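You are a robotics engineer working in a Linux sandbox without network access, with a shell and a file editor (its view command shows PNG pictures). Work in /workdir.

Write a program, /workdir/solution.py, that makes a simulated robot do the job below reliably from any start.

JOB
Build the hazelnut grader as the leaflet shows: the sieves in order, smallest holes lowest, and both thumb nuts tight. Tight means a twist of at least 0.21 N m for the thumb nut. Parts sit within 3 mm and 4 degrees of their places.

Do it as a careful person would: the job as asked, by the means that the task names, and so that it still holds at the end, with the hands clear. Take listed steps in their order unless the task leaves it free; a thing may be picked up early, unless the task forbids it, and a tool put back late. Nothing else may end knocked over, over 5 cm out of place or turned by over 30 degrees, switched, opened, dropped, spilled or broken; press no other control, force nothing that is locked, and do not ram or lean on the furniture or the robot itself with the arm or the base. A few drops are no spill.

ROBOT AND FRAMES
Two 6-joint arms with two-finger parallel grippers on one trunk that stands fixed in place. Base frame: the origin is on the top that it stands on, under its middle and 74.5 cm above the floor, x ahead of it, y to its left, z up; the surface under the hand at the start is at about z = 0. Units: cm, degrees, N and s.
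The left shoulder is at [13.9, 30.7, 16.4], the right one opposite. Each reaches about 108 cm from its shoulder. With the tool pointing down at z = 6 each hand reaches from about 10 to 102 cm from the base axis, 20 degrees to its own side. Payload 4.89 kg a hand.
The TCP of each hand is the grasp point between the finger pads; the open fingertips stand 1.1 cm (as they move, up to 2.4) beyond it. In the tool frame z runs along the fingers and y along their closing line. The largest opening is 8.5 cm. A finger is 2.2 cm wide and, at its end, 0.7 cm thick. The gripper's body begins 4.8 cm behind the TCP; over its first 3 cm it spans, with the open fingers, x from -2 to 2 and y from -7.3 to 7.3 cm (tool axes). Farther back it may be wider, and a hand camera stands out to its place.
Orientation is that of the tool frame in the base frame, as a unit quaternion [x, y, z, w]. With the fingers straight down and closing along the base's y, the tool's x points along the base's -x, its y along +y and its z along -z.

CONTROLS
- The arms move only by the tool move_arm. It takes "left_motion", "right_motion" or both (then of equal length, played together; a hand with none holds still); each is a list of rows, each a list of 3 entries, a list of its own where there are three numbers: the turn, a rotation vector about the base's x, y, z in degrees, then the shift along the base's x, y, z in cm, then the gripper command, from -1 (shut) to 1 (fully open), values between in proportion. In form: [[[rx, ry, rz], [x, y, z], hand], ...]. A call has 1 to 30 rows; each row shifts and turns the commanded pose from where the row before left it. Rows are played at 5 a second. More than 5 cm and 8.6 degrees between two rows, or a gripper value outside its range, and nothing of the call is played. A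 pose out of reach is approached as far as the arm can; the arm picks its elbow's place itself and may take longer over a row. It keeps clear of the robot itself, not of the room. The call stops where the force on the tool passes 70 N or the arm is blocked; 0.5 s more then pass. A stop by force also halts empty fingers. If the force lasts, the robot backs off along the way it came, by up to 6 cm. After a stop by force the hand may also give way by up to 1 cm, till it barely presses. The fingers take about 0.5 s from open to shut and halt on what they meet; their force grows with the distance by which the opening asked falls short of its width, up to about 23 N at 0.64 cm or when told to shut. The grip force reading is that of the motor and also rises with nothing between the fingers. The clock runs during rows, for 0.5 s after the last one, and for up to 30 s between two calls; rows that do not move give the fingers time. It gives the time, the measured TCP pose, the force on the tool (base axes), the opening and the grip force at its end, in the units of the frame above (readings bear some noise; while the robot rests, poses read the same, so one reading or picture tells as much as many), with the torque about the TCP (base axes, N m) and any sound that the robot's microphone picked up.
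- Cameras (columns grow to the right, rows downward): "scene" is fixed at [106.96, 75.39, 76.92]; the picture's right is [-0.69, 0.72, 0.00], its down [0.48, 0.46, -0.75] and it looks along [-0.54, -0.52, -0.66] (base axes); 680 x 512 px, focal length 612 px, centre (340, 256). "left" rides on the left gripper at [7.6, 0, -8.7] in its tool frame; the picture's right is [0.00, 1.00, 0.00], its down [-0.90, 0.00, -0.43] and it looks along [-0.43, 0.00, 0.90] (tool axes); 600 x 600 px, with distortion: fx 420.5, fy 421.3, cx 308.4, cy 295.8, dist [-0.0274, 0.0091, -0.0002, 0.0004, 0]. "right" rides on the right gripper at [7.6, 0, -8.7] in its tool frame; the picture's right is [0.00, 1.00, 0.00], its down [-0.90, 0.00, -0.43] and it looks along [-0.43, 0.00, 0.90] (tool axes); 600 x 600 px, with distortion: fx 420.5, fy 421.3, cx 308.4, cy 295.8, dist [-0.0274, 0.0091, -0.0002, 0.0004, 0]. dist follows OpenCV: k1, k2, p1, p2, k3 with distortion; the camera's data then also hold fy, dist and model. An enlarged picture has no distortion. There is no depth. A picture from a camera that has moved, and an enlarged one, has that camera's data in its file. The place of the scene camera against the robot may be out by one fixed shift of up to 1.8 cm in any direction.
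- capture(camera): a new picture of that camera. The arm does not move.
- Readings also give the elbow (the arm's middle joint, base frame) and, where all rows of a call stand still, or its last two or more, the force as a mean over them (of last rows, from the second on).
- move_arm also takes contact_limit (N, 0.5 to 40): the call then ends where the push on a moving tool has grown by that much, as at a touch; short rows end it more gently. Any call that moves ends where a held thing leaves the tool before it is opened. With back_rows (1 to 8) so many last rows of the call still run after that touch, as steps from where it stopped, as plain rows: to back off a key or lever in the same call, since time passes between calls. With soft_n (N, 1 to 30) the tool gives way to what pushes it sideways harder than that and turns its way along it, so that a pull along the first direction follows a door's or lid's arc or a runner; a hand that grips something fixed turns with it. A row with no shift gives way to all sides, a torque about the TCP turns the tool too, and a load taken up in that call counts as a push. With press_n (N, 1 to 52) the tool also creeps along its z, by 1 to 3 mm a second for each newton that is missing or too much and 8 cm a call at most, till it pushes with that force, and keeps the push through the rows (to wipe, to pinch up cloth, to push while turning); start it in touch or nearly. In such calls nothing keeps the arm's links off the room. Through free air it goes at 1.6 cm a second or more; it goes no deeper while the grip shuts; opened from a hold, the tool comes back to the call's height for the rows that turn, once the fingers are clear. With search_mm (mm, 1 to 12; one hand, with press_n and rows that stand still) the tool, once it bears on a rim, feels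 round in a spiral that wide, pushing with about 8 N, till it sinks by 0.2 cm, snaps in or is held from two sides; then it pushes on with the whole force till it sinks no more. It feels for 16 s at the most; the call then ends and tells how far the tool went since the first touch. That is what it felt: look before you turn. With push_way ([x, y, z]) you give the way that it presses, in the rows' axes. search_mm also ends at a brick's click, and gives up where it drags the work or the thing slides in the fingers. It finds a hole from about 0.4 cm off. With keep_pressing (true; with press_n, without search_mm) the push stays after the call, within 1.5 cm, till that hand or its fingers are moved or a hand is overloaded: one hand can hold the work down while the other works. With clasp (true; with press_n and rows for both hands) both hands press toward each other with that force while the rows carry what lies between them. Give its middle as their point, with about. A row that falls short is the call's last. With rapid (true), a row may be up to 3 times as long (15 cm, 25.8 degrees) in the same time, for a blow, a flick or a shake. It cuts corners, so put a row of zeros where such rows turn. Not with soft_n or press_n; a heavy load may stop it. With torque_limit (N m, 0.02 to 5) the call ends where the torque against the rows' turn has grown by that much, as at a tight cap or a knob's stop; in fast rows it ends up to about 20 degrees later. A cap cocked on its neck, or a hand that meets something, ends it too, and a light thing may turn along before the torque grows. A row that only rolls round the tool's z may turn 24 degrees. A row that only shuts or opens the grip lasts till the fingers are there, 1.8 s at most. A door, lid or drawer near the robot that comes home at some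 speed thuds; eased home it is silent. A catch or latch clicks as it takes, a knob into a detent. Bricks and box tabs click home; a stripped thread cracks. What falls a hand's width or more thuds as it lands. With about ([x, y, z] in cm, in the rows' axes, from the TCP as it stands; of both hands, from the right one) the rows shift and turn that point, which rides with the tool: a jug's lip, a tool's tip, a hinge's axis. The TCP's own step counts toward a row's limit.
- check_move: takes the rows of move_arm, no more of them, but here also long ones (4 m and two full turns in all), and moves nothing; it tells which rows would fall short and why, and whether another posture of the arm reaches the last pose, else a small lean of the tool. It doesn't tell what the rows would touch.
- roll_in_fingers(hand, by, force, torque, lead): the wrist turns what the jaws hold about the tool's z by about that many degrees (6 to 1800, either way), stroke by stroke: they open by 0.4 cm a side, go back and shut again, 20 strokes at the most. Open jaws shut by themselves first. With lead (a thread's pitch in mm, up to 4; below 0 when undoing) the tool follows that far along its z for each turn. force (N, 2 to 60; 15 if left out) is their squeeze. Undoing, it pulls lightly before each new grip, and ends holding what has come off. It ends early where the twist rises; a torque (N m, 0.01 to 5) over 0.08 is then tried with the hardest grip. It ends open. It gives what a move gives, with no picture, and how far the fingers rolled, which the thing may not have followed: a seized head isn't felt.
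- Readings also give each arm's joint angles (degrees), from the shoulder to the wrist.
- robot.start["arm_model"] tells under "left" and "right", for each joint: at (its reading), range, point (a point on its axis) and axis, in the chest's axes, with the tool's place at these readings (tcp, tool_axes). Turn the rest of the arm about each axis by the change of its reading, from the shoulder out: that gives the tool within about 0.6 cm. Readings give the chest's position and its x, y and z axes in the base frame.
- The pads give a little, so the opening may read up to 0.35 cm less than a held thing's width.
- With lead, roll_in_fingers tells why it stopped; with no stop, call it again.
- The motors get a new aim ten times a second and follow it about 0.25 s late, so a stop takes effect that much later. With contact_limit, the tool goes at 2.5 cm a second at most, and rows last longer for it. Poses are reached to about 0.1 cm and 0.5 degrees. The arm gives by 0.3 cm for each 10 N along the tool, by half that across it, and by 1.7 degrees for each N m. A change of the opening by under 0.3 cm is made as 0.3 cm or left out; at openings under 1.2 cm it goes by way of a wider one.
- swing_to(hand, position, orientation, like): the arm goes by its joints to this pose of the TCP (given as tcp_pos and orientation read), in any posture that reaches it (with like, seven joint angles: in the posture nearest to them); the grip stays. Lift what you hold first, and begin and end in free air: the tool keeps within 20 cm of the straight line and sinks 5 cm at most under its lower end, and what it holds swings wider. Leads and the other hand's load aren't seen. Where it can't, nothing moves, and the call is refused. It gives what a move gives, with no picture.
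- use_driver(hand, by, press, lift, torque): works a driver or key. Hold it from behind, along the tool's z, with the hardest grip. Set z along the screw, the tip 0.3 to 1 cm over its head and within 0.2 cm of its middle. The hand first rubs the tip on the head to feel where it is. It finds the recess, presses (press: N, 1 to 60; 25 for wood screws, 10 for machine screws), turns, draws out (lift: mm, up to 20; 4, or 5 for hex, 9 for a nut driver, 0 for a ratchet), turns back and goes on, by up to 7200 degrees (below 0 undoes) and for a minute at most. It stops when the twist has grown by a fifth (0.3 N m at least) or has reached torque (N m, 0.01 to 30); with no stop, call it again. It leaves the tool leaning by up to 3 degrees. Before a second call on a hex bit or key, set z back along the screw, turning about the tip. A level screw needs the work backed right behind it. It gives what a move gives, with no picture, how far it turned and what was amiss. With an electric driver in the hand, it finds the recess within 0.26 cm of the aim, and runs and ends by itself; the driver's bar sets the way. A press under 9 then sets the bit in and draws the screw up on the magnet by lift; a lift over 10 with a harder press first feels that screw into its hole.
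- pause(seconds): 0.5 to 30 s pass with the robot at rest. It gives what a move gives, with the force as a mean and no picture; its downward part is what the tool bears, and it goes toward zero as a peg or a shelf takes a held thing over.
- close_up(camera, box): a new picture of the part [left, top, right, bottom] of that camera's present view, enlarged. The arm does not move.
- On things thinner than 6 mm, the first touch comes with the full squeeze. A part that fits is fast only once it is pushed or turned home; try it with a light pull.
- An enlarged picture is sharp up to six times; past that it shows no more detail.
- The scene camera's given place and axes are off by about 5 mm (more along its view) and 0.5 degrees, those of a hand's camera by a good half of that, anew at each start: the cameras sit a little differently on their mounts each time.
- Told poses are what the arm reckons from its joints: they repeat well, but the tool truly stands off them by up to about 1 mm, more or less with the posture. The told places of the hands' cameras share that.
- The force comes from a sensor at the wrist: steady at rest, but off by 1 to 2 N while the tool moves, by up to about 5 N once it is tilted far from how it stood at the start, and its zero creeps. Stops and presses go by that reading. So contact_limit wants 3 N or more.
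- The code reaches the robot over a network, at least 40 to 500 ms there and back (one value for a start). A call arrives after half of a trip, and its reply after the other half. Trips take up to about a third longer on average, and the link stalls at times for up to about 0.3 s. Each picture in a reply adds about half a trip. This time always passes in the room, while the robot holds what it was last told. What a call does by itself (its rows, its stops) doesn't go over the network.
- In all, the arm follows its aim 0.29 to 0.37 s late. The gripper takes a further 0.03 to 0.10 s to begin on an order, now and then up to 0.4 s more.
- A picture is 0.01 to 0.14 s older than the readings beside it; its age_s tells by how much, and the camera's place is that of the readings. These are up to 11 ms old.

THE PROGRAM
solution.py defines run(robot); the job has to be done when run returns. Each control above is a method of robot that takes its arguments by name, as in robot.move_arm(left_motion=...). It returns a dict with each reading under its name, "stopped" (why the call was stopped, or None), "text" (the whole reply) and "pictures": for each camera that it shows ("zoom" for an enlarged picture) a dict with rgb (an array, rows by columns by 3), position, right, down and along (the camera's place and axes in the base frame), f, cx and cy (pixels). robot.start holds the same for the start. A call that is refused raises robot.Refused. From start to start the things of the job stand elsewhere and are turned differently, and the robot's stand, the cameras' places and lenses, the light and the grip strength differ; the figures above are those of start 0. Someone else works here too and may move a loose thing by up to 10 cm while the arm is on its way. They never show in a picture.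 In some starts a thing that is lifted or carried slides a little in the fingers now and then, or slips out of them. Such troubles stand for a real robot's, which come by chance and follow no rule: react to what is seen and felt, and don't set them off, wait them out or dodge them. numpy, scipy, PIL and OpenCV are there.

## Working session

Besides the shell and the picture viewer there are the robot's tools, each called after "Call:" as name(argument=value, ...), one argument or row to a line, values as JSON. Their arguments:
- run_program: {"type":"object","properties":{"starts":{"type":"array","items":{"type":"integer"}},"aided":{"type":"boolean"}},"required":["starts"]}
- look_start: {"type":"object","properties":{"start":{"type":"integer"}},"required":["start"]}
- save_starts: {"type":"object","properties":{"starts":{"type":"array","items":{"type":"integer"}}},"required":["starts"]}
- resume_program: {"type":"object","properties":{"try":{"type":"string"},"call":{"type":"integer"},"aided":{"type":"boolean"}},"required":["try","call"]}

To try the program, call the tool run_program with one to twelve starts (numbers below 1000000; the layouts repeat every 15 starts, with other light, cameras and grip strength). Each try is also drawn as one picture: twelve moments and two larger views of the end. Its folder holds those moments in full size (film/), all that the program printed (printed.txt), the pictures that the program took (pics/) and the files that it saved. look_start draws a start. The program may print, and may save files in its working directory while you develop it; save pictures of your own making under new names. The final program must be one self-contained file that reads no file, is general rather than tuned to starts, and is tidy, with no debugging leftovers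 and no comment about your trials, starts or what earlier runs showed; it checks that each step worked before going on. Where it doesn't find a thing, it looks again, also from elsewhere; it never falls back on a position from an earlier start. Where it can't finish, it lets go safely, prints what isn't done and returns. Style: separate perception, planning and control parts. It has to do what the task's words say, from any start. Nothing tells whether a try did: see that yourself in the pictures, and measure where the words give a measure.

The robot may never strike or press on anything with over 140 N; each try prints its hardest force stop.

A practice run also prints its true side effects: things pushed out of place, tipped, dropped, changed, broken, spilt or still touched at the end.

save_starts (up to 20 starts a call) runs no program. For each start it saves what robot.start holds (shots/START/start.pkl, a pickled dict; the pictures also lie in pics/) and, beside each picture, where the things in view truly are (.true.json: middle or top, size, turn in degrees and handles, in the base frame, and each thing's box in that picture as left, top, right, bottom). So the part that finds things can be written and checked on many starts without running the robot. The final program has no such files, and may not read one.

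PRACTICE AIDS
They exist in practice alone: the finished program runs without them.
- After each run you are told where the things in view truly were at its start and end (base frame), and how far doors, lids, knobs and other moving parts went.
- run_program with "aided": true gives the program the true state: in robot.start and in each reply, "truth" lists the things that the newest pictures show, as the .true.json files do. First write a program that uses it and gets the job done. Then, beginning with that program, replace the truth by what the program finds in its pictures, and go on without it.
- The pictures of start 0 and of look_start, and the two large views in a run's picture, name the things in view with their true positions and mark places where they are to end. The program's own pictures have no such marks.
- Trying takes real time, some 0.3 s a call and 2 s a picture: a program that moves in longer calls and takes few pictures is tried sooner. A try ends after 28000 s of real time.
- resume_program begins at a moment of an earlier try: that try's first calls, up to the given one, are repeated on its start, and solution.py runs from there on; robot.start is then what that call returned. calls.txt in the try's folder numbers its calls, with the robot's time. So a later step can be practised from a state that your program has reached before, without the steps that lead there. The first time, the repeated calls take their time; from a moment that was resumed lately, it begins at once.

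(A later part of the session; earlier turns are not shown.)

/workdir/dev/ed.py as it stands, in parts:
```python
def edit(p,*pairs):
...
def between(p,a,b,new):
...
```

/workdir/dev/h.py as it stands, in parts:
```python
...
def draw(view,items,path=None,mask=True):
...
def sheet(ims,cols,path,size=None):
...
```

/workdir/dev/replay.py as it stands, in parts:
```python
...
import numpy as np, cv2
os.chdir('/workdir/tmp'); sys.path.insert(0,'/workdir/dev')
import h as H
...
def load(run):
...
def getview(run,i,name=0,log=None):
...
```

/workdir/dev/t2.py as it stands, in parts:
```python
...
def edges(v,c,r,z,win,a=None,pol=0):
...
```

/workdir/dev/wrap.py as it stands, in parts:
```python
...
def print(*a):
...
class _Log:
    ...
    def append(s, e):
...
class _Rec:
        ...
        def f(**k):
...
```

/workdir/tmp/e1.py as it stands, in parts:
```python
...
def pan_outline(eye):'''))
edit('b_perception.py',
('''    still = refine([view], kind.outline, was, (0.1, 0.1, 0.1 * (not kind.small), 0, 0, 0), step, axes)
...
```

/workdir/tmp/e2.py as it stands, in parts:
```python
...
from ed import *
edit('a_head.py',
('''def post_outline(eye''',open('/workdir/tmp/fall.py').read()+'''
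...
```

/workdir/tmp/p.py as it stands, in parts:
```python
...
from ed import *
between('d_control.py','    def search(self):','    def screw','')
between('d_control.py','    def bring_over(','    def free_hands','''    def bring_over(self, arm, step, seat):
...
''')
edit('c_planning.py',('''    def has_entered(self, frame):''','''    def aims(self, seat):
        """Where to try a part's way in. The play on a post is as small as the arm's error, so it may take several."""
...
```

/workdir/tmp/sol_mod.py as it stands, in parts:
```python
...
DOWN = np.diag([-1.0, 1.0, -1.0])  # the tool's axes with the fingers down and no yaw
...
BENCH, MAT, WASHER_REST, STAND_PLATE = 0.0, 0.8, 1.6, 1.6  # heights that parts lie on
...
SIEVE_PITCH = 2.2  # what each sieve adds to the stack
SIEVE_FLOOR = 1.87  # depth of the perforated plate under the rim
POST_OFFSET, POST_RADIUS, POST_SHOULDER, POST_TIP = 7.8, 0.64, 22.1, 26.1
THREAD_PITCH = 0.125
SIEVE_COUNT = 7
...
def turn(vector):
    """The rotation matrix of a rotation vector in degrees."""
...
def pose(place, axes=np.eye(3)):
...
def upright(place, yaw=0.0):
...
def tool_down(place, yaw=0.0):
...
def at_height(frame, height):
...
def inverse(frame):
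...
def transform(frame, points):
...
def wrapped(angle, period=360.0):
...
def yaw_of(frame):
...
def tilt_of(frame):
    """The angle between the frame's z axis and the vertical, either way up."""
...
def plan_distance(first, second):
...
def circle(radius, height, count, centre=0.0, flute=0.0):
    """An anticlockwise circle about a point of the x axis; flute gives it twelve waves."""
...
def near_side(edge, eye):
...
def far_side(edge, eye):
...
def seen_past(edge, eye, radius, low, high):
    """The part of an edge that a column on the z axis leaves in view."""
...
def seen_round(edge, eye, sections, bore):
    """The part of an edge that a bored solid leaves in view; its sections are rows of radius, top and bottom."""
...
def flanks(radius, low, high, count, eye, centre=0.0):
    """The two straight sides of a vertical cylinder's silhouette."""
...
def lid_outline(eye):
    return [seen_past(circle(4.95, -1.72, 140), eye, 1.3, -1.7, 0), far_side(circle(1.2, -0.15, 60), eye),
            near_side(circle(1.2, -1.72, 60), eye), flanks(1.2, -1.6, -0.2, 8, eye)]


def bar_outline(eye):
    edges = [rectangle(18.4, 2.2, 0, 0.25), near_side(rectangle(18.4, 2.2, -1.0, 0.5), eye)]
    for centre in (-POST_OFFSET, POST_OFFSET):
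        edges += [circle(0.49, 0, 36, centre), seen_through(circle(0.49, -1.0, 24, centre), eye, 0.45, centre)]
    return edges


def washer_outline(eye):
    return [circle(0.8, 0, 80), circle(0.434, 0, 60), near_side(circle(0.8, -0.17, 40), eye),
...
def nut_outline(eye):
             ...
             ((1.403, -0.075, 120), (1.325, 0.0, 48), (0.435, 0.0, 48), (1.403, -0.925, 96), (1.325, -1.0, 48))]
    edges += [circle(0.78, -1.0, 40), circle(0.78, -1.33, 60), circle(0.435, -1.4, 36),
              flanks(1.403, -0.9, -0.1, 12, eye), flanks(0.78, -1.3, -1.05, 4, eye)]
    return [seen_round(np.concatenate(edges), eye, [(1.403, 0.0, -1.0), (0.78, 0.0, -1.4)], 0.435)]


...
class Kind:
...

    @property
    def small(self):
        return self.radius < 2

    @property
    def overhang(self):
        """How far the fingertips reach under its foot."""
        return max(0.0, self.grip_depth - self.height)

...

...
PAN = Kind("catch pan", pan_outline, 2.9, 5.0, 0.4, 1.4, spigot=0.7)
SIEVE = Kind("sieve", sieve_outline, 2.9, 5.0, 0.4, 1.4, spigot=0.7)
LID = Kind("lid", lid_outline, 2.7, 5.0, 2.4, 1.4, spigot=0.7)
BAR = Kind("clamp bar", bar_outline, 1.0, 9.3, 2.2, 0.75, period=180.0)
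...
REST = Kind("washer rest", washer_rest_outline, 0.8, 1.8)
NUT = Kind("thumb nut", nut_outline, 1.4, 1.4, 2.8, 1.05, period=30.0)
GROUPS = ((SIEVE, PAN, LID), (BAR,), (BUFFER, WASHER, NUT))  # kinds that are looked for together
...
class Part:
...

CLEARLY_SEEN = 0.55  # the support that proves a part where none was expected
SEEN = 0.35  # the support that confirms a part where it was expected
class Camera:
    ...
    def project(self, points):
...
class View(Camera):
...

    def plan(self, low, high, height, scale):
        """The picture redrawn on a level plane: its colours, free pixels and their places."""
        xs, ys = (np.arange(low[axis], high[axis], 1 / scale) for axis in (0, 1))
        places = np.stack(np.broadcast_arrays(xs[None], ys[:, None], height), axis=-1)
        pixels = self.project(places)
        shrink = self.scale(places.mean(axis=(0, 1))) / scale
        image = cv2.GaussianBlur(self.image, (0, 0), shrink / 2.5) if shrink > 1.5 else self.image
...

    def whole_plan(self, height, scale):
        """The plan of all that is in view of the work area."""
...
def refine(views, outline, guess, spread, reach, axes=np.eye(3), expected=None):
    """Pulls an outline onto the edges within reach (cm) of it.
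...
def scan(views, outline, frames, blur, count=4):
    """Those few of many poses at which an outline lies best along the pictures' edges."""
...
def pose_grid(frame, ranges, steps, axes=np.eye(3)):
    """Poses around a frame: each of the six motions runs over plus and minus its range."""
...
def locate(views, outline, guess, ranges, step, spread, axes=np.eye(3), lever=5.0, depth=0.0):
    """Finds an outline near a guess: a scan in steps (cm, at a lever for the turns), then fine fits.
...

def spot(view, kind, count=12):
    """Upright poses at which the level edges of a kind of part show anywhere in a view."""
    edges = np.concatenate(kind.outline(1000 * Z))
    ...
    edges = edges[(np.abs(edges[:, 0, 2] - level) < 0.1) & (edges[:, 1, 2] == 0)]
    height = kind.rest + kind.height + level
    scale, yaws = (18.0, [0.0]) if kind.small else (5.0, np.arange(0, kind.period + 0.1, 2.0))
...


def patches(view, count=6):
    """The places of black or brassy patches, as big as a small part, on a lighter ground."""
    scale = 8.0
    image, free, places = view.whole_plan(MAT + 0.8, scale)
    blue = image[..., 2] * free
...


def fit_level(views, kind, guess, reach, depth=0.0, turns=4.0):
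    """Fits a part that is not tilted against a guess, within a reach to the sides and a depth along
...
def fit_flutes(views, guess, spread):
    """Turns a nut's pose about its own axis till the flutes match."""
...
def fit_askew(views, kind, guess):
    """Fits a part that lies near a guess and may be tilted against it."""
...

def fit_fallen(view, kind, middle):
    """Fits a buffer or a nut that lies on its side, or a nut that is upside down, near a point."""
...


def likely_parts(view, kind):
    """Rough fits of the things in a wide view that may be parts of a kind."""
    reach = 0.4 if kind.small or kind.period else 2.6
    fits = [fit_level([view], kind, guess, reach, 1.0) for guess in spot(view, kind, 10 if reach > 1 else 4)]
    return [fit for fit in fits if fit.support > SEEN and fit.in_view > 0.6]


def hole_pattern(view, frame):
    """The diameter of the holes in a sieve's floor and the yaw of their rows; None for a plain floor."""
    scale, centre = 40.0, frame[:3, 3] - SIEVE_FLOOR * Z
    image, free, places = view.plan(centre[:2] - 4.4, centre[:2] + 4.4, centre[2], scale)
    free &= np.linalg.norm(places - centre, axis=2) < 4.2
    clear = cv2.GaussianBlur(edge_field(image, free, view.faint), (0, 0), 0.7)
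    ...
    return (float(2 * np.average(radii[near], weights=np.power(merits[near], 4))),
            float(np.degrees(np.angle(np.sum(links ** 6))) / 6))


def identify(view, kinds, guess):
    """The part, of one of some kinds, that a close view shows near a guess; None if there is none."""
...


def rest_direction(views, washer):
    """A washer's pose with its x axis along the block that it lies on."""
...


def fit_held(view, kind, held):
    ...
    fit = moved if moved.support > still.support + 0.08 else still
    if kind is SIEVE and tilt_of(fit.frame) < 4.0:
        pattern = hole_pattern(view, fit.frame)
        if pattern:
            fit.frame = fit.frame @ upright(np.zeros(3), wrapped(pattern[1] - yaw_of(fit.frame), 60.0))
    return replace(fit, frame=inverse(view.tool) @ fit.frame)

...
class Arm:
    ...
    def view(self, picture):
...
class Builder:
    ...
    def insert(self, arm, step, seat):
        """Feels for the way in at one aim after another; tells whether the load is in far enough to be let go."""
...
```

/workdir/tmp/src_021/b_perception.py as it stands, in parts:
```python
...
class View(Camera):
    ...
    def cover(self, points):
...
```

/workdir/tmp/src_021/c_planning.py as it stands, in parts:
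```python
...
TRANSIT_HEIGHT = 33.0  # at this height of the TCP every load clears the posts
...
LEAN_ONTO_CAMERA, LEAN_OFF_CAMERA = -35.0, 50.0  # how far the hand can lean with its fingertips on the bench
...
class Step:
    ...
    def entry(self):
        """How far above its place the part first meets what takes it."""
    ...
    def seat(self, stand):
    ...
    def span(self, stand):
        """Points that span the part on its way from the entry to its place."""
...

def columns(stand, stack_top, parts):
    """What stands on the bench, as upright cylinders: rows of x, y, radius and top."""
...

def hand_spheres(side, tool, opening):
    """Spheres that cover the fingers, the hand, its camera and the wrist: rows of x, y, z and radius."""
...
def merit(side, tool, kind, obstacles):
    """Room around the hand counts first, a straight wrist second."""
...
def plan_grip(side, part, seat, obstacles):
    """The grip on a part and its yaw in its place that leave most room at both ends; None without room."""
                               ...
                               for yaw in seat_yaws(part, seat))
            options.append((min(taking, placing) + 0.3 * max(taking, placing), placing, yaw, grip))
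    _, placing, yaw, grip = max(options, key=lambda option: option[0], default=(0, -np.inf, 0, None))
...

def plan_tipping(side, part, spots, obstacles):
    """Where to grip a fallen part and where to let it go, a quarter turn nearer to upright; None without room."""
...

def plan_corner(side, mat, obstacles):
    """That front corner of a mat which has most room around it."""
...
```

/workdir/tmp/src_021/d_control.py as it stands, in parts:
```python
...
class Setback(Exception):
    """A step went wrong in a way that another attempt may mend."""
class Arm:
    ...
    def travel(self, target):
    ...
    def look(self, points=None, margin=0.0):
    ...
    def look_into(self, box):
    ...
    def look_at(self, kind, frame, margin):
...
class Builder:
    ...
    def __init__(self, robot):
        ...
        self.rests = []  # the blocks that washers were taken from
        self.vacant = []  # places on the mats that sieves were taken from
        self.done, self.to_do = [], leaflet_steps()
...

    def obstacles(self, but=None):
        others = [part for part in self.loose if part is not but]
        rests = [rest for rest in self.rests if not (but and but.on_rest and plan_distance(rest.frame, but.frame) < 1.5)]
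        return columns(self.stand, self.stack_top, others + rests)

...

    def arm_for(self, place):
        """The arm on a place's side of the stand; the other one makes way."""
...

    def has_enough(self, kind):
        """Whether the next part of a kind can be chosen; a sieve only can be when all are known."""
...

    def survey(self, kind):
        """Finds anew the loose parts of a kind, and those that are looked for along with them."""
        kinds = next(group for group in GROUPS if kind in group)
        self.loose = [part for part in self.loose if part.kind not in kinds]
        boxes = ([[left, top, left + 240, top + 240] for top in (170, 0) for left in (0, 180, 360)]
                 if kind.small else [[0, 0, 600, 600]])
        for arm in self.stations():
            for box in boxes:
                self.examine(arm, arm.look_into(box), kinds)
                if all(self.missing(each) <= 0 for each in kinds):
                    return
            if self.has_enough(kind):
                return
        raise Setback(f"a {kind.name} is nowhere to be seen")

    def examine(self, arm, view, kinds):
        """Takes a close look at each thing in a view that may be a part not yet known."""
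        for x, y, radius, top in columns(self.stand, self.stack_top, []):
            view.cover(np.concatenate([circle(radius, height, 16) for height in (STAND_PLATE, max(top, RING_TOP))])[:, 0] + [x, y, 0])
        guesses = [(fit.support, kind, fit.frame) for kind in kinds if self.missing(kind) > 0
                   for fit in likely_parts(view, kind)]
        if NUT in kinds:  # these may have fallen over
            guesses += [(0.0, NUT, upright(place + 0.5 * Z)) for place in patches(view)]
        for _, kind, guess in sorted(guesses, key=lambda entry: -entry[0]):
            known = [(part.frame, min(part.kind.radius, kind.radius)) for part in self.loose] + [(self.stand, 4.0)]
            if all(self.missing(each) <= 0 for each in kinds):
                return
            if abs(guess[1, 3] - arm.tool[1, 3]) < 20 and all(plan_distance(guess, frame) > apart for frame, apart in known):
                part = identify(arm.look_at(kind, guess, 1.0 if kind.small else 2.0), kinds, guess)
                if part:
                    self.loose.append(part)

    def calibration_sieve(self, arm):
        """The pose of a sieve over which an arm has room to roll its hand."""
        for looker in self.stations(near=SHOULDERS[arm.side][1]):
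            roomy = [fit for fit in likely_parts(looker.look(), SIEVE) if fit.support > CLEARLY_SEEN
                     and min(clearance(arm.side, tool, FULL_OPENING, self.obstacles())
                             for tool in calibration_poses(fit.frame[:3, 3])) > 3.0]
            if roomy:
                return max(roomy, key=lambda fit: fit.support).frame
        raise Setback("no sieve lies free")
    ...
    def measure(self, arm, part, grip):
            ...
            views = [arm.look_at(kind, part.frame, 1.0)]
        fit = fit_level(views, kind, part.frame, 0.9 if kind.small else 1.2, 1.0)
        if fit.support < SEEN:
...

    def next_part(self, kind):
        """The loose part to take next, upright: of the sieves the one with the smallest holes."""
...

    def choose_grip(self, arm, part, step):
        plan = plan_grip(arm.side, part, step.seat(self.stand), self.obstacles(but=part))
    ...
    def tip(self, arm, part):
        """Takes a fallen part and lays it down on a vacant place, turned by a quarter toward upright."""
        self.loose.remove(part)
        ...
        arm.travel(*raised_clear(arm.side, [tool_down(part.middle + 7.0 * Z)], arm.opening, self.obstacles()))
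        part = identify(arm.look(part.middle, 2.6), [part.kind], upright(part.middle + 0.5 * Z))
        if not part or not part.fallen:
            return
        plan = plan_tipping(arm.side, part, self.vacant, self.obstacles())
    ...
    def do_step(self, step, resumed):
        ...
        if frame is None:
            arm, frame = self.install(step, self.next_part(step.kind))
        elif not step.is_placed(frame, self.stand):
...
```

View /workdir/tmp/a.png

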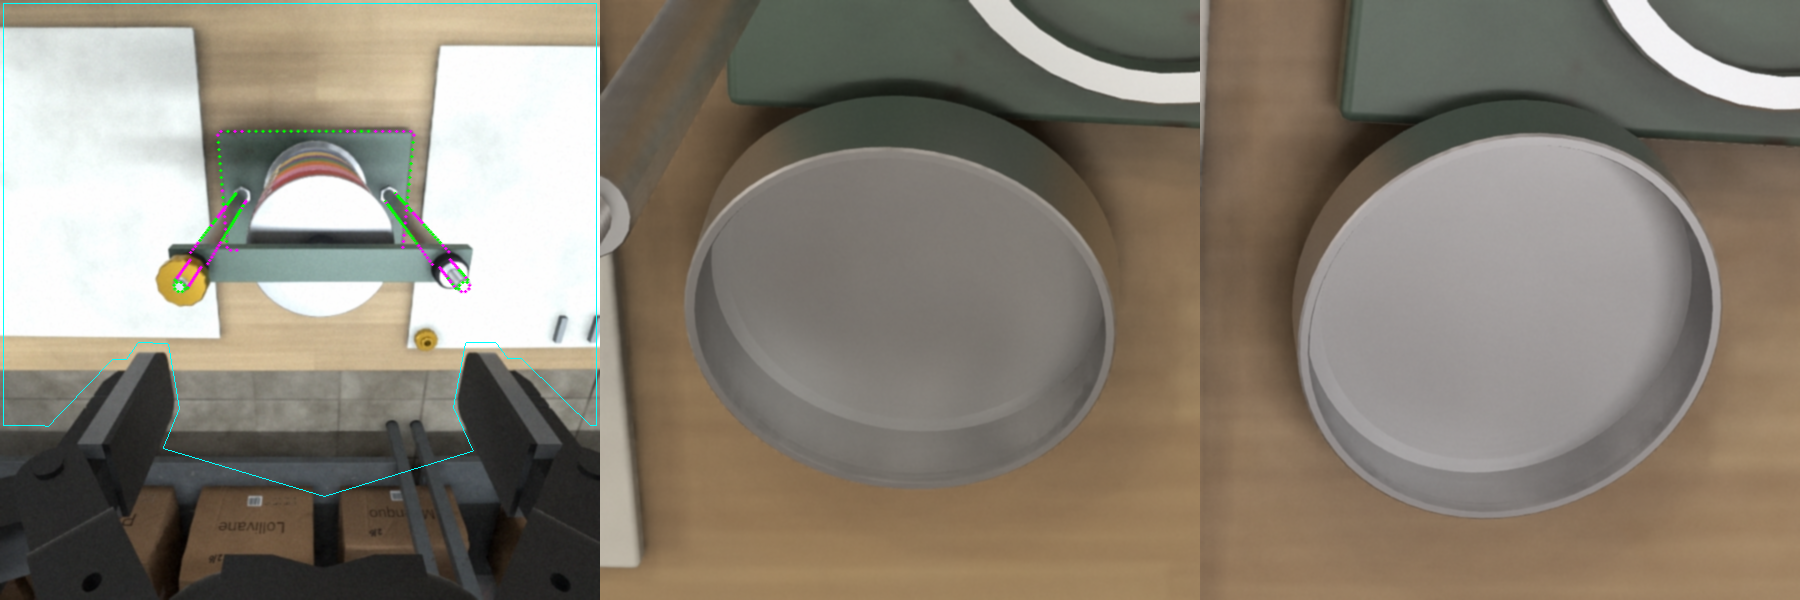

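```bash
cd /workdir && cat > dev/e5.py <<'E'
import sys; sys.path.insert(0,'/workdir/dev')
from ed import *
edit('a_head.py',
('''    edges += [circle(0.78, -1.0, 40), circle(0.78, -1.33, 60), circle(0.435, -1.4, 36),
              flanks(1.403, -0.9, -0.1, 12, eye), flanks(0.78, -1.3, -1.05, 4, eye)]
    return [seen_round(np.concatenate(edges), eye, [(1.403, 0.0, -1.0), (0.78, 0.0, -1.4)], 0.435)]''',
'''    edges += [circle(0.8, -1.0, 24), circle(0.8, -1.325, 60), circle(0.725, -1.4, 48), circle(0.435, -1.4, 36),
              flanks(1.403, -0.9, -0.1, 12, eye), flanks(0.8, -1.3, -1.05, 4, eye)]
    return [seen_round(np.concatenate(edges), eye, [(1.403, 0.0, -1.0), (0.8, 0.0, -1.4)], 0.435)]'''),
('''    for centre in (-POST_OFFSET, POST_OFFSET):
        edges += [flanks(POST_RADIUS, 3.0, POST_SHOULDER - 0.2, 30, eye, centre),
                  flanks(0.395, POST_SHOULDER + 0.3, POST_TIP - 0.25, 12, eye, centre),
                  circle(0.3, POST_TIP, 8, centre)]
''','''    for centre in (-POST_OFFSET, POST_OFFSET):
        edges.append(flanks(POST_RADIUS, 3.0, POST_SHOULDER - 4.0, 26, eye, centre))
        if stack_top < POST_SHOULDER - 1:  # later the bar and the nuts hide the posts' ends
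            edges += [flanks(POST_RADIUS, POST_SHOULDER - 4.0, POST_SHOULDER - 0.2, 6, eye, centre),
                      flanks(0.395, POST_SHOULDER + 0.3, POST_TIP - 0.25, 12, eye, centre), circle(0.3, POST_TIP, 8, centre)]
'''),
('SIEVE_FLOOR = 1.87  # depth of the perforated plate under the rim\n','SIEVE_FLOOR = 1.87  # depth of the perforated plate under the rim\nKNOB_RADIUS, KNOB_HEIGHT = 1.2, 1.72  # of the lid\n'),
('''    return [seen_past(circle(4.95, -1.72, 140), eye, 1.3, -1.7, 0), far_side(circle(1.2, -0.15, 60), eye),
            near_side(circle(1.2, -1.72, 60), eye), flanks(1.2, -1.6, -0.2, 8, eye)]''',
'''    return [seen_past(circle(4.95, -KNOB_HEIGHT, 140), eye, KNOB_RADIUS + 0.1, -KNOB_HEIGHT, 0),
            far_side(circle(KNOB_RADIUS, -0.15, 60), eye), near_side(circle(KNOB_RADIUS, -KNOB_HEIGHT, 60), eye),
            flanks(KNOB_RADIUS, 0.12 - KNOB_HEIGHT, -0.2, 8, eye)]'''),
)
edit('b_perception.py',
('CLEARLY_SEEN = 0.55','WELL_SEEN = 0.75  # the support that leaves no doubt about a part\'s posture\nCLEARLY_SEEN = 0.55'),
('''    def plan(self, low, high, height, scale):
        """The picture redrawn on a level plane: its colours, free pixels and their places."""''',
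'''    def plan(self, low, high, height, scale, frame=np.eye(4)):
        """The picture redrawn on a plane that is level in some frame: its colours, free pixels and their places."""'''),
('''        pixels = self.project(places)
        shrink = self.scale(places.mean(axis=(0, 1))) / scale''','''        pixels = self.project(transform(frame, places))
        shrink = self.scale(transform(frame, places.mean(axis=(0, 1)))) / scale'''),
('''def spot(view, kind, count=12):
    """Upright poses at which the level edges of a kind of part show anywhere in a view."""''',
'''def spot(view, kind, count, ledge=None):
    """Upright poses at which the level edges of a kind of part show, as it is laid out or on some ledge."""'''),
('height = kind.rest + kind.height + level','height = (ledge or kind.rest) + kind.height + level'),
('''def patches(view, count=6):''','''def patches(view, ledge, count=6):'''),
('view.whole_plan(MAT + 0.8, scale)','view.whole_plan(ledge + 0.8, scale)'),
('''def likely_parts(view, kind):''','''def likely_parts(view, kind, ledge=None):'''),
('spot(view, kind, 10 if reach > 1 else 4)','spot(view, kind, 10 if reach > 1 else 4, ledge)'),
('''    """The diameter of the holes in a sieve's floor and the yaw of their rows; None for a plain floor."""
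    scale, centre = 40.0, frame[:3, 3] - SIEVE_FLOOR * Z
    image, free, places = view.plan(centre[:2] - 4.4, centre[:2] + 4.4, centre[2], scale)
    free &= np.linalg.norm(places - centre, axis=2) < 4.2''',
'''    """The diameter of the holes in a sieve's floor, and its frame turned to their rows; None for a plain floor."""
    scale = 40.0
    image, free, places = view.plan((-4.4, -4.4), (4.4, 4.4), -SIEVE_FLOOR, scale, frame)
    free &= np.linalg.norm(places[..., :2], axis=2) < 4.2'''),
('''            float(np.degrees(np.angle(np.sum(links ** 6))) / 6))''','''            frame @ upright(np.zeros(3), np.degrees(np.angle(np.sum(links ** 6))) / 6))'''),
('''    if kind is SIEVE and tilt_of(fit.frame) < 4.0:
        pattern = hole_pattern(view, fit.frame)
        if pattern:
            fit.frame = fit.frame @ upright(np.zeros(3), wrapped(pattern[1] - yaw_of(fit.frame), 60.0))
    return replace(fit, frame=inverse(view.tool) @ fit.frame)''',
'''    pattern = kind is SIEVE and hole_pattern(view, fit.frame)
    return replace(fit, frame=inverse(view.tool) @ (pattern[1] if pattern else fit.frame))'''),
)
between('b_perception.py','def fit_fallen(','def likely_parts(','''def fit_loose(views, kind, guess, reach, depth):
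    """Fits a part that stands near a guess; a large one may have come to lean on something."""
    fit = fit_level(views, kind, guess, reach, depth)
    if kind.small or fit.support > WELL_SEEN:
        return fit
    if kind is BAR:
        ranges, spread = (1.2, 0.8, 0, 0, 20, 5), (2, 2, 2, 0, 20, 10)
    else:
        ranges, spread = (1.6, 1.6, 0, 28, 28, 0), (2, 2, 2, 20, 20, 0)
    rough = locate(views, kind.outline, guess, ranges, 0.4, spread, guess[:3, :3], kind.radius, 2 * depth)
    leaning = fit_askew(views, kind, rough.frame)
    return leaning if leaning.support > fit.support + 0.08 else fit


def fit_on_side(view, kind, middle):
    """Fits a buffer or a nut that lies on its side near a point."""
    fits = []
    for yaw in range(0, 360 if kind is NUT else 180, 15):
        axes = turn(yaw * Z) @ turn(90 * Y)
        frames = pose_grid(pose(middle + 0.5 * axes[:, 2], axes), (0.9, 0.9, 0, 0, 0, 0), [0.15] * 6)
        fits.append(refine([view], kind.outline, scan([view], kind.outline, frames, 0.1, 1)[0], (1, 1, 1, 3, 3, 15), 0.25))
    fits = sorted(fits, key=lambda fit: -fit.support)[:2]
    if kind is NUT:
        fits = [fit_flutes([view], fit.frame, (1, 1, 1, 3, 3)) for fit in fits]
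    return max(fits, key=lambda fit: fit.support)


def postures(view, kind, guess, ledge):
    """Fits of a part near a guess, one for each way that it may have come to lie."""
    fits = [fit_loose([view], kind, guess, 0.5 if kind.small or kind.period else 2.6, 1.5)]
    if kind is NUT:
        fits.append(fit_level([view], kind, guess @ pose(-kind.height * Z, DOWN), 0.6, 1.5))
    if kind.rolls:
        middles = [place for place in patches(view, ledge) if plan_distance(upright(place), guess) < 1.5]
        fits.append(fit_on_side(view, kind, (middles + [transform(guess, -0.5 * Z)])[0]))
    return fits


''')
between('b_perception.py','def identify(','def rest_direction(','''def identify(view, kinds, guess, ledge=MAT):
    """The part, of one of some kinds, that a close view shows near a guess; None if there is none."""
    parts = [Part(kind, fit.frame, fit.support) for kind in kinds for fit in postures(view, kind, guess, ledge)
             if fit.support > CLEARLY_SEEN and fit.in_view > 0.6]
    for part in sorted(parts, key=lambda part: -part.support):
        if not -1.6 < part.foot - ledge < (2.0 if part.kind.small else 3.6):
            continue
        pattern = part.kind in (PAN, SIEVE) and hole_pattern(view, part.frame)
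        if part.kind is SIEVE and pattern:
            return replace(part, holes=pattern[0], frame=pattern[1])
        if part.kind is not SIEVE and not pattern:
            return part
    return None


''')
edit('a_head.py',('''    @property
    def overhang(self):''','''    @property
    def rolls(self):
        """Whether it may come to lie on its side."""
        return self.small and self.height > 0.5 * self.radius

    @property
    def overhang(self):'''))
E
python dev/e5.py && cat > dev/w3.py <<'E'
import sys; sys.path.insert(0,'/workdir/dev')
from replay import *
from sol_mod import *
ims=[]; logs={}
def test(run,i,p,kinds,ledge=MAT):
    logs[run]=logs.get(run) or load(run)
    v=getview(run,i,0,logs[run]); t=time.time(); g=upright(np.array(p)); 
    s=' | '.join(K.name[:5]+' '+' '.join(f'{f.support:.2f}/{tilt_of(f.frame):.0f}' for f in postures(v,K,g,ledge)) for K in kinds); t=time.time()-t
    r=identify(v,kinds,g,ledge); print(run,i,s,'=>',r and (r.kind.name,r.frame[:3,3].round(2),r.frame[:3,2].round(2),round(r.foot,2),round(r.holes,2)),'%.0fs'%t)
    ims.append(H.draw(v,[(r.kind.outline,r.frame)] if r else [],mask=False))
if __name__=='__main__':
    G=GROUPS
    test('21_34',583,(64.2,29.6,2.2),G[2]); test('21_34',586,(64.2,29.6,1.8),G[2]); test('21_35',714,(41.3,47.5,2.2),G[2])
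    for i in (631,635,638,643,661): test('21_30',i,(51.8,33.3,2.2),G[2])
    test('15_8',69,(50.8,46.1,2.3),G[2]); test('15_8',56,(62,38.5,2.2),G[2])
    test('21_31',78,(58.3,9.2,3.7),G[0]); test('21_31',88,(58.3,9.2,3.7),G[0])
    H.sheet(ims,6,'/workdir/tmp/a.png',300)
E
python dev/w3.py
```

```text
21_34 583 rubbe 0.35/0 0.35/90 | washe 0.75/0 | thumb 0.32/0 0.80/0 0.29/90 => ('thumb nut', array([64.21, 29.57,  0.82]), array([ 0.,  0., -1.]), 0.82, 0.0) 3s
21_34 586 rubbe 0.32/0 0.31/89 | washe 0.60/0 | thumb 0.75/0 0.88/0 0.29/90 => ('thumb nut', array([64.17, 29.57,  0.79]), array([ 0.,  0., -1.]), 0.79, 0.0) 4s
21_35 714 rubbe 0.34/0 0.29/90 | washe 0.96/0 | thumb 0.69/0 0.84/0 0.16/90 => ('washer', array([41.43, 47.59,  2.25]), array([0., 0., 1.]), 2.08, 0.0) 3s
21_30 631 rubbe 0.35/0 0.36/90 | washe 0.76/0 | thumb 0.37/0 0.83/0 0.29/90 => ('thumb nut', array([51.79, 33.21,  0.88]), array([ 0.,  0., -1.]), 0.88, 0.0) 3s
21_30 635 rubbe 0.33/0 0.37/89 | washe 0.76/0 | thumb 0.38/0 0.81/0 0.30/90 => ('thumb nut', array([51.8 , 33.21,  0.86]), array([ 0.,  0., -1.]), 0.86, 0.0) 3s
21_30 638 rubbe 0.33/0 0.28/90 | washe 0.58/0 | thumb 0.75/0 0.89/0 0.26/90 => ('thumb nut', array([51.84, 33.25,  0.84]), array([ 0.,  0., -1.]), 0.84, 0.0) 4s
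21_30 643 rubbe 0.37/0 0.35/90 | washe 0.74/0 | thumb 0.66/0 0.81/0 0.26/90 => ('thumb nut', array([51.8 , 33.21,  0.86]), array([ 0.,  0., -1.]), 0.86, 0.0) 3s
21_30 661 rubbe 0.29/0 0.25/90 | washe 0.43/0 | thumb 0.50/0 0.58/0 0.25/87 => ('thumb nut', array([51.9 , 33.18,  0.88]), array([ 0.,  0., -1.]), 0.88, 0.0) 3s
15_8 69 rubbe 0.25/0 0.37/89 | washe 0.17/0 | thumb 0.16/0 0.13/0 0.77/90 => ('thumb nut', array([50.77, 46.73,  2.19]), array([0.01, 1.  , 0.  ]), 0.77, 0.0) 4s
15_8 56 rubbe 0.19/0 0.24/90 | washe 0.35/0 | thumb 0.85/0 0.50/0 0.19/89 => ('thumb nut', array([61.83, 38.53,  2.23]), array([0., 0., 1.]), 0.83, 0.0) 4s
21_31 78 sieve 0.78/11 | catch 0.80/11 | lid 0.61/11 => ('catch pan', array([58.21,  9.12,  3.64]), array([ 0.18, -0.01,  0.98]), -0.13, 0.0) 8s
21_31 88 sieve 0.72/11 | catch 0.68/11 | lid 0.58/10 => ('catch pan', array([58.1 ,  9.22,  3.55]), array([ 0.19, -0.01,  0.98]), -0.23, 0.0) 7s
```

View /workdir/tmp/a.png

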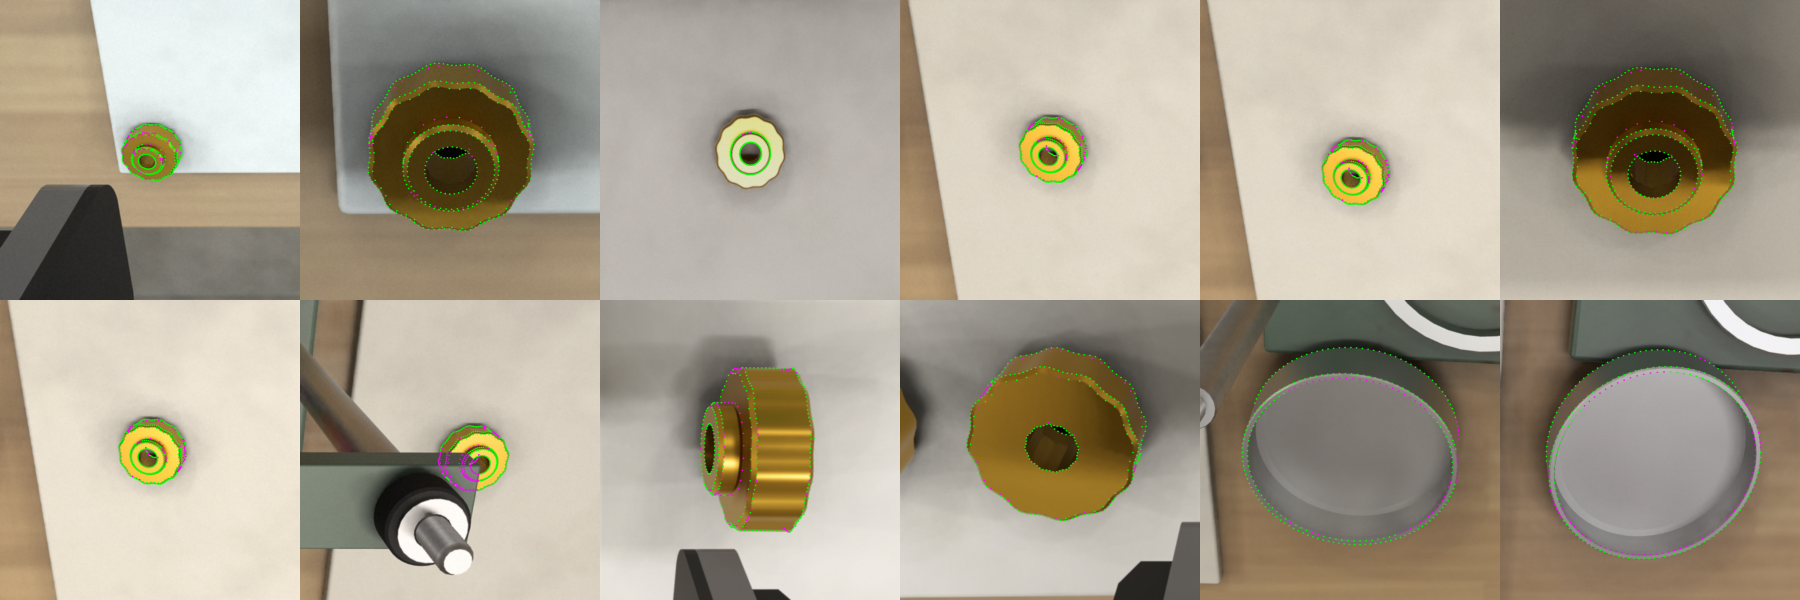

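```bash
cd /workdir && cat > dev/e6.py <<'E'
import sys; sys.path.insert(0,'/workdir/dev')
from ed import *
edit('b_perception.py',
('    for part in sorted(parts, key=lambda part: -part.support):\n','    for part in sorted(parts, key=lambda part: (-part.kind.radius, -part.support)):  # a nut\'s hub looks like a washer\n'))
between('c_planning.py','def columns(','def hand_spheres(','''def columns(stand, parts):
    """The posts and some parts, as upright cylinders: rows of x, y, radius and top."""
    rows = [(*transform(stand, offset * X)[:2], POST_RADIUS, POST_TIP) for offset in (-POST_OFFSET, POST_OFFSET)]
    for part in parts:
        length, radius = {BAR: (8.1, 1.4), REST: (1.4, 0.5)}.get(part.kind, (0.0, part.kind.radius))
        top = part.span[:, 2].max()
        if part.kind is LID:
            rows.append((*part.frame[:2, 3], KNOB_RADIUS, top))
            top -= KNOB_HEIGHT
        rows += [(*transform(part.frame, (offset, 0, -0.5))[:2], radius, top)
                 for offset in np.linspace(-length, length, 10 if length else 1)]
    return np.array(rows)


''')
edit('c_planning.py',
('''            options.append((min(taking, placing) + 0.3 * max(taking, placing), placing, yaw, grip))''',
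'''            height = (part.frame @ grip)[2, 3]  # a part that leans is best taken by its high side
            options.append((min(taking, placing) + 0.3 * max(taking, placing) + 0.3 * height, placing, yaw, grip))'''))
between('c_planning.py','def plan_tipping(','def plan_corner(','''def tipping_choices(part):
    """Ways to grip a buffer or nut, and how the hand leans when it lets go: first those that turn the part
    a quarter nearer to upright, then those that only bring it out into the open."""
    axis, yaws, turning = part.frame[:3, 2], range(-90, 91, 15), []
    if axis[2] < -0.7:
        turning = [(leaning(part, part.middle + 0.4 * Z, yaw, LEAN_ONTO_CAMERA), LEAN_OFF_CAMERA) for yaw in yaws]
    elif part.fallen:
        yaws = np.degrees(np.arctan2(axis[1], axis[0])) + np.array([180, 0])
        leans = LEAN_OFF_CAMERA, LEAN_ONTO_CAMERA if part.kind is NUT else LEAN_OFF_CAMERA
        turning = [(leaning(part, part.middle, yaw, 0.0), lean) for yaw, lean in zip(yaws, leans)]
    return turning, [(leaning(part, part.middle + 0.3 * Z, yaw, lean), lean)
                     for yaw in yaws for lean in (LEAN_ONTO_CAMERA, LEAN_OFF_CAMERA)]


def plan_tipping(side, part, spots, obstacles):
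    """Where to grip a part that has fallen over or is hard to get at, and where to let it go; None without room."""
    def room(tool):
        return merit(side, tool, part.kind, obstacles)

    for options in filter(None, tipping_choices(part)):
        taking, lean = max(options, key=lambda option: room(option[0]))
        places = [leaning(part, spot + (taking[2, 3] > -np.inf) * 0.6 * Z, yaw, lean) for spot in spots for yaw in (-90, 0, 90)]
        placing = max(places, key=lambda tool: room(tool) - 0.02 * plan_distance(tool, taking), default=None)
        if places and min(room(taking), room(placing)) > -0.3:
            return taking, placing
    return None


'''.replace('(taking[2, 3] > -np.inf) * ',''))
edit('d_control.py',
('''        self.vacant = []''','''        self.hole_sizes = []  # of all the sieves, once they have been seen together
        self.vacant = []'''),
('''    def obstacles(self, but=None):''','''    @property
    def seated(self):
        return [Part(step.kind, step.seat(self.stand)) for step in self.done]

    def obstacles(self, but=None):'''),
('columns(self.stand, self.stack_top, others + rests)','columns(self.stand, self.seated + others + rests)'),
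('''    def arm_for(self, place):''','''    def candidates(self, kind):
        """The loose parts that may go in next; of the sieves that is the one with the smallest holes."""
        parts = [part for part in self.loose if part.kind is kind]
        if kind is not SIEVE:
            return parts
        sizes = np.sort([part.holes for part in parts])
        if len(sizes) == SIEVE_COUNT and np.diff(sizes).min() > 0.04:
            self.hole_sizes = sizes
        rank = sum(step.kind is SIEVE for step in self.done)
        return [part for part in parts if len(self.hole_sizes) and np.abs(self.hole_sizes - part.holes).argmin() == rank]

    def arm_for(self, place):'''),
)
between('d_control.py','    def has_enough(','    def calibration_sieve(','''    def survey(self, kind):
        """Finds anew the loose parts of a kind, and those that are looked for along with them."""
        kinds = next(group for group in GROUPS if kind in group)
        self.loose = [part for part in self.loose if part.kind not in kinds]
        boxes = ([[left, top, left + 240, top + 240] for top in (170, 0) for left in (0, 180, 360)]
                 if kind.small else [[0, 0, 600, 600]])
        for arm in self.stations():
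            for box in boxes:
                view = arm.look_into(box)
                for x, y, radius, top in columns(self.stand, [part for part in self.seated if part.kind.spigot]):
                    view.cover(np.concatenate([circle(radius, height, 16) for height in (STAND_PLATE, top)])[:, 0] + [x, y, 0])
                if self.examine(arm, view, kinds):
                    break
            if self.candidates(kind):
                return
        if kind.rolls:
            self.survey_stack_top(kind)
        if not self.candidates(kind):
            raise Setback(f"a {kind.name} is nowhere to be seen")

    def survey_stack_top(self, kind):
        """Looks for a small part that has fallen onto the lid or the bar."""
        arm = next(self.stations(near=self.stand[1, 3]))
        lid, bar = (next(part for part in self.seated if part.kind is each) for each in (LID, BAR))
        arm.travel(tool_down(at_height(self.stand, TRANSIT_HEIGHT + 2)[:3, 3] + 3 * X))
        view = arm.look(bar.span, 1.0)
        for ledge in (lid.frame[2, 3] - KNOB_HEIGHT, bar.frame[2, 3]):
            self.examine(arm, view, [kind], ledge)

    def examine(self, arm, view, kinds, ledge=None):
        """Takes a close look at each thing in a view that may be a part not yet known; tells whether all are known."""
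        guesses = [(fit.support, kind, fit.frame) for kind in kinds if self.missing(kind) > 0
                   for fit in likely_parts(view, kind, ledge)]
        if kinds[-1].rolls:
            guesses += [(0.0, NUT, upright(place + 0.5 * Z)) for place in patches(view, ledge or MAT)]
        fixed = [(self.stand @ pose(post * POST_OFFSET * X), 1.0) for post in (-1, 1)] + [(self.stand, 0.0 if ledge else 4.0)]
        for _, kind, guess in sorted(guesses, key=lambda entry: -entry[0]):
            known = fixed + [(part.frame, min(part.kind.radius, kind.radius)) for part in self.loose]
            if all(self.missing(each) <= 0 for each in kinds):
                break
            if abs(guess[1, 3] - arm.tool[1, 3]) < 20 and all(plan_distance(guess, frame) > apart for frame, apart in known):
                part = identify(arm.look_at(kind, guess, 1.0 if kind.small else 2.0), kinds, guess, ledge or MAT)
                if part:
                    self.loose.append(part)
        return all(self.missing(each) <= 0 for each in kinds)

''')
between('d_control.py','    def next_part(','    def choose_grip(','''    def next_part(self, step):
        """The loose part for a step, brought to lie so that it can be taken upright."""
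        for _ in range(5):
            if not self.candidates(step.kind):
                self.survey(step.kind)
            part = min(self.candidates(step.kind), key=lambda part: (part.fallen or part.lies_flat, -part.support))
            arm = self.arm_for(part.frame[:3, 3])
            if part.lies_flat:
                self.perch(part)
            if not part.kind.rolls or not part.fallen and plan_grip(arm.side, part, step.seat(self.stand), self.obstacles(but=part)):
                return part
            self.tip(arm, part)
        raise Setback(f"the {step.kind.name} won't stand up")

''')
edit('d_control.py',
('self.next_part(step.kind)','self.next_part(step)'),
('fit = fit_level(views, kind, part.frame, 0.9 if kind.small else 1.2, 1.0)','fit = fit_loose(views, kind, part.frame, 0.9 if kind.small else 1.2, 1.0)'),
('''"""Takes a fallen part and lays it down on a vacant place, turned by a quarter toward upright."""''',
 '''"""Takes a part with a leaning hand and lays it down on a vacant place, turned toward upright."""'''),
('''upright(part.middle + 0.5 * Z))
        if not part or not part.fallen:
            return''','''upright(part.middle + 0.5 * Z), part.foot)
        if not part:
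            return'''),
)
E
python dev/e6.py && python dev/build.py && for r in 26 28 32 33 37; do echo == $r; sed -n '/^== 13/,/^== \(14\|f13\)/p' runs/021_start$r/log.txt | cut -c1-150; done
```

```text
1796 lines
== 26
== 13 call 477 t 1115.7
   DROP washer 14 [48.64, 32.7, 33.05] 492
Setback: the washer slipped out of the fingers.
   over [-0.45  0.32  0.91] 2.9 0.2 0.55
   stroke [49.07 36.81  0.98] [51.88 40.94] 0 [65.91 61.42]
   stroke [51.91 40.75  0.94] [54.69 44.9 ] 0 [65.91 61.42]
   stroke [54.63 44.67  0.93] [57.4  48.83] 0 [65.91 61.42]
   stroke [57.35 48.61  0.98] [60.1  52.79] 0 [65.91 61.42]
   stroke [60.03 52.72  1.02] [62.78 56.89] 0 [65.91 61.42]
   stroke [62.77 56.87  1.  ] [64.85 60.01] 0 [65.91 61.42]
   stroke [64.79 59.81  1.  ] [65.45 61.07] 0 [65.85 61.47]
   stroke [65.5  60.93  0.94] [65.43 61.06] 0 [65.83 61.46]
   stroke [65.5  60.96  1.03] [65.46 61.07] 0 [65.87 61.48]
Setback: the fingers missed the washer.
   over [-0.57  0.21  1.02] 2.7 0.2 0.55
   stroke [60.19 56.52  0.94] [63.81 59.49] 0 [65.14 60.65]
   stroke [63.77 59.48  1.04] [64.64 60.28] 0 [65.04 60.68]
   down [-0.01  0.05  0.32] 0.1 True True
   placed [-0.07  0.02  0.  ] 0.5 0.69
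== 14 call 716 t 1661.0
== 28
== 13 call 393 t 800.0
   DROP washer 12 [48.78, 38.18, 33.09] 408
Setback: the washer slipped out of the fingers.
   over [-0.35 -0.28  0.59] 2.2 0.22 0.55
   stroke [48.79 36.28  0.98] [51.57 40.43] 0 [65.85 61.58]
   stroke [51.42 40.13  0.98] [54.2  44.29] 0 [65.85 61.58]
   stroke [54.08 43.83  0.86] [56.82 48.01] 0 [65.85 61.58]
   stroke [56.69 47.89  0.95] [59.44 52.06] 0 [65.85 61.58]
   stroke [59.36 51.84  0.98] [62.09 56.03] 0 [65.85 61.58]
   stroke [61.98 55.77  0.99] [64.68 59.98] 0 [65.85 61.58]
   stroke [64.64 59.72  1.  ] [65.43 61.09] 0 [65.83 61.5 ]
   stroke [65.48 60.95  0.92] [65.43 61.07] 0 [65.83 61.47]
Setback: the fingers missed the washer.
   over [ 0.01  0.12 -0.3 ] 2.6 0.2 0.55
   stroke [63.04 58.76  1.  ] [63.9  59.64] 0 [65.14 60.9 ]
   stroke [63.8  59.64  0.99] [64.73 60.39] 0 [65.13 60.8 ]
   stroke [64.83 60.39  1.02] [64.68 60.41] 0 [65.08 60.82]
   stroke [64.79 60.43  0.93] [64.68 60.38] 0 [65.08 60.79]
   stroke [64.77 60.36  0.87] [64.69 60.41] 0 [65.09 60.82]
   down [0.04 0.01 0.55] 0.2 True True
   placed [-0.01  0.17 -0.  ] 1.8 0.68
== 14 call 697 t 1352.6
== 32
== 13 call 370 t 778.6
   DROP washer 14 [48.78, 36.23, 33.03] 385
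Setback: the washer slipped out of the fingers.
   over [-0.53 -0.1   0.84] 3.1 0.22 0.55
   stroke [48.96 40.44  1.  ] [52.11 44.32] 0 [65.99 61.34]
   stroke [52.05 43.98  0.99] [55.17 47.88] 0 [65.99 61.34]
   stroke [54.86 47.56  0.99] [57.98 51.46] 0 [65.99 61.34]
Setback: the washer is no longer where it was.
   over [-0.45  0.34  0.92] 4.0 0.22 0.55
   stroke [61.93 53.    0.97] [64.19 57.46] 0 [67.73 64.09]
   stroke [64.14 57.1   0.94] [66.33 61.6 ] 0 [67.73 64.09]
   stroke [66.3  61.21  0.95] [66.87 62.57] 0 [67.73 64.09]
   stroke [66.85 62.43  0.99] [67.34 63.64] 0 [67.74 64.06]
   stroke [67.34 63.52  0.99] [67.59 63.96] 0 [67.98 64.38]
   stroke [67.63 63.87  0.97] [67.68 64.21] 0 [68.07 64.62]
   stroke [67.71 64.14  0.94] [67.99 64.45] 0 [68.38 64.86]
   stroke [68.04 64.39  0.84] [68.13 64.76] 0 [68.52 65.17]
   stroke [68.1  64.73  0.96] [68.43 65.07] 0 [68.82 65.49]
   stroke [68.38 65.03  0.95] [68.73 65.37] 0 [69.12 65.78]
Setback: the fingers missed the washer.
   over [-0.5   0.27  0.98] 3.4 0.2 0.55
Giving up the fingers missed the washer
== f13 call 667 t 1378.4
== 33
== 13 call 396 t 999.4
   DROP washer 5 [54.7, 46.4, 22.99] 410
Setback: the washer slipped out of the fingers.
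   over [-0.12  0.07  0.07] 2.8 0.26 0.55
   stroke [56.57 46.66  0.8 ] [59.29 50.86] 0 [66.03 61.01]
   stroke [59.33 50.84  0.94] [60.44 55.72] 0 [66.03 61.01]
   stroke [60.63 55.65  0.74] [64.18 59.17] 0 [66.03 61.01]
   stroke [63.96 58.97  0.99] [64.68 59.99] 0 [65.78 61.37]
   stroke [64.6  59.87  0.95] [65.37 61.  ] 0 [65.77 61.4 ]
Setback: the washer is no longer where it was.
   over [-0.46  0.26  0.8 ] 1.4 0.22 0.55
   stroke [57.44 58.21  0.86] [62.13 59.95] 0 [66.67 61.89]
   stroke [62.06 59.88  0.82] [65.15 61.06] 0 [66.67 61.89]
   stroke [65.13 61.09  0.82] [66.01 61.87] 0 [66.41 62.27]
   stroke [65.97 61.71  0.75] [66.03 61.9 ] 0 [66.44 62.3 ]
   down [ 0.02 -0.01  0.39] 0.3 True True
   placed [-0.09  0.08  0.15] 1.3 0.53
== 14 call 588 t 1466.4
== 37
== 13 call 396 t 816.9
   DROP washer 3 [57.03, 46.48, 18.03] 410
Setback: the washer slipped out of the fingers.
   over [ 0.    0.08 -0.17] 4.0 0.22 0.55
   stroke [60.08 45.94  0.87] [60.03 50.94] 0 [65.75 61.31]
Setback: the washer is no longer where it was.
   over [-0.46  0.21  0.72] 1.8 0.23 0.55
   stroke [60.26 48.45  0.95] [56.85 52.11] 0 [65.28 64.06]
   stroke [57.86 51.12  0.9 ] [60.31 55.48] 0 [65.28 64.06]
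   stroke [60.18 55.22  1.01] [62.63 59.58] 0 [65.28 64.06]
   stroke [62.59 59.5   0.96] [64.31 62.59] 0 [65.28 64.06]
   stroke [64.29 62.51  0.9 ] [64.89 63.76] 0 [65.27 64.18]
   stroke [64.85 63.73  0.94] [64.93 63.78] 0 [65.32 64.2 ]
   down [-0.01  0.02  0.3 ] 0.3 True True
   placed [-0.02 -0.02 -0.07] 0.6 0.56
== 14 call 564 t 1153.2
```

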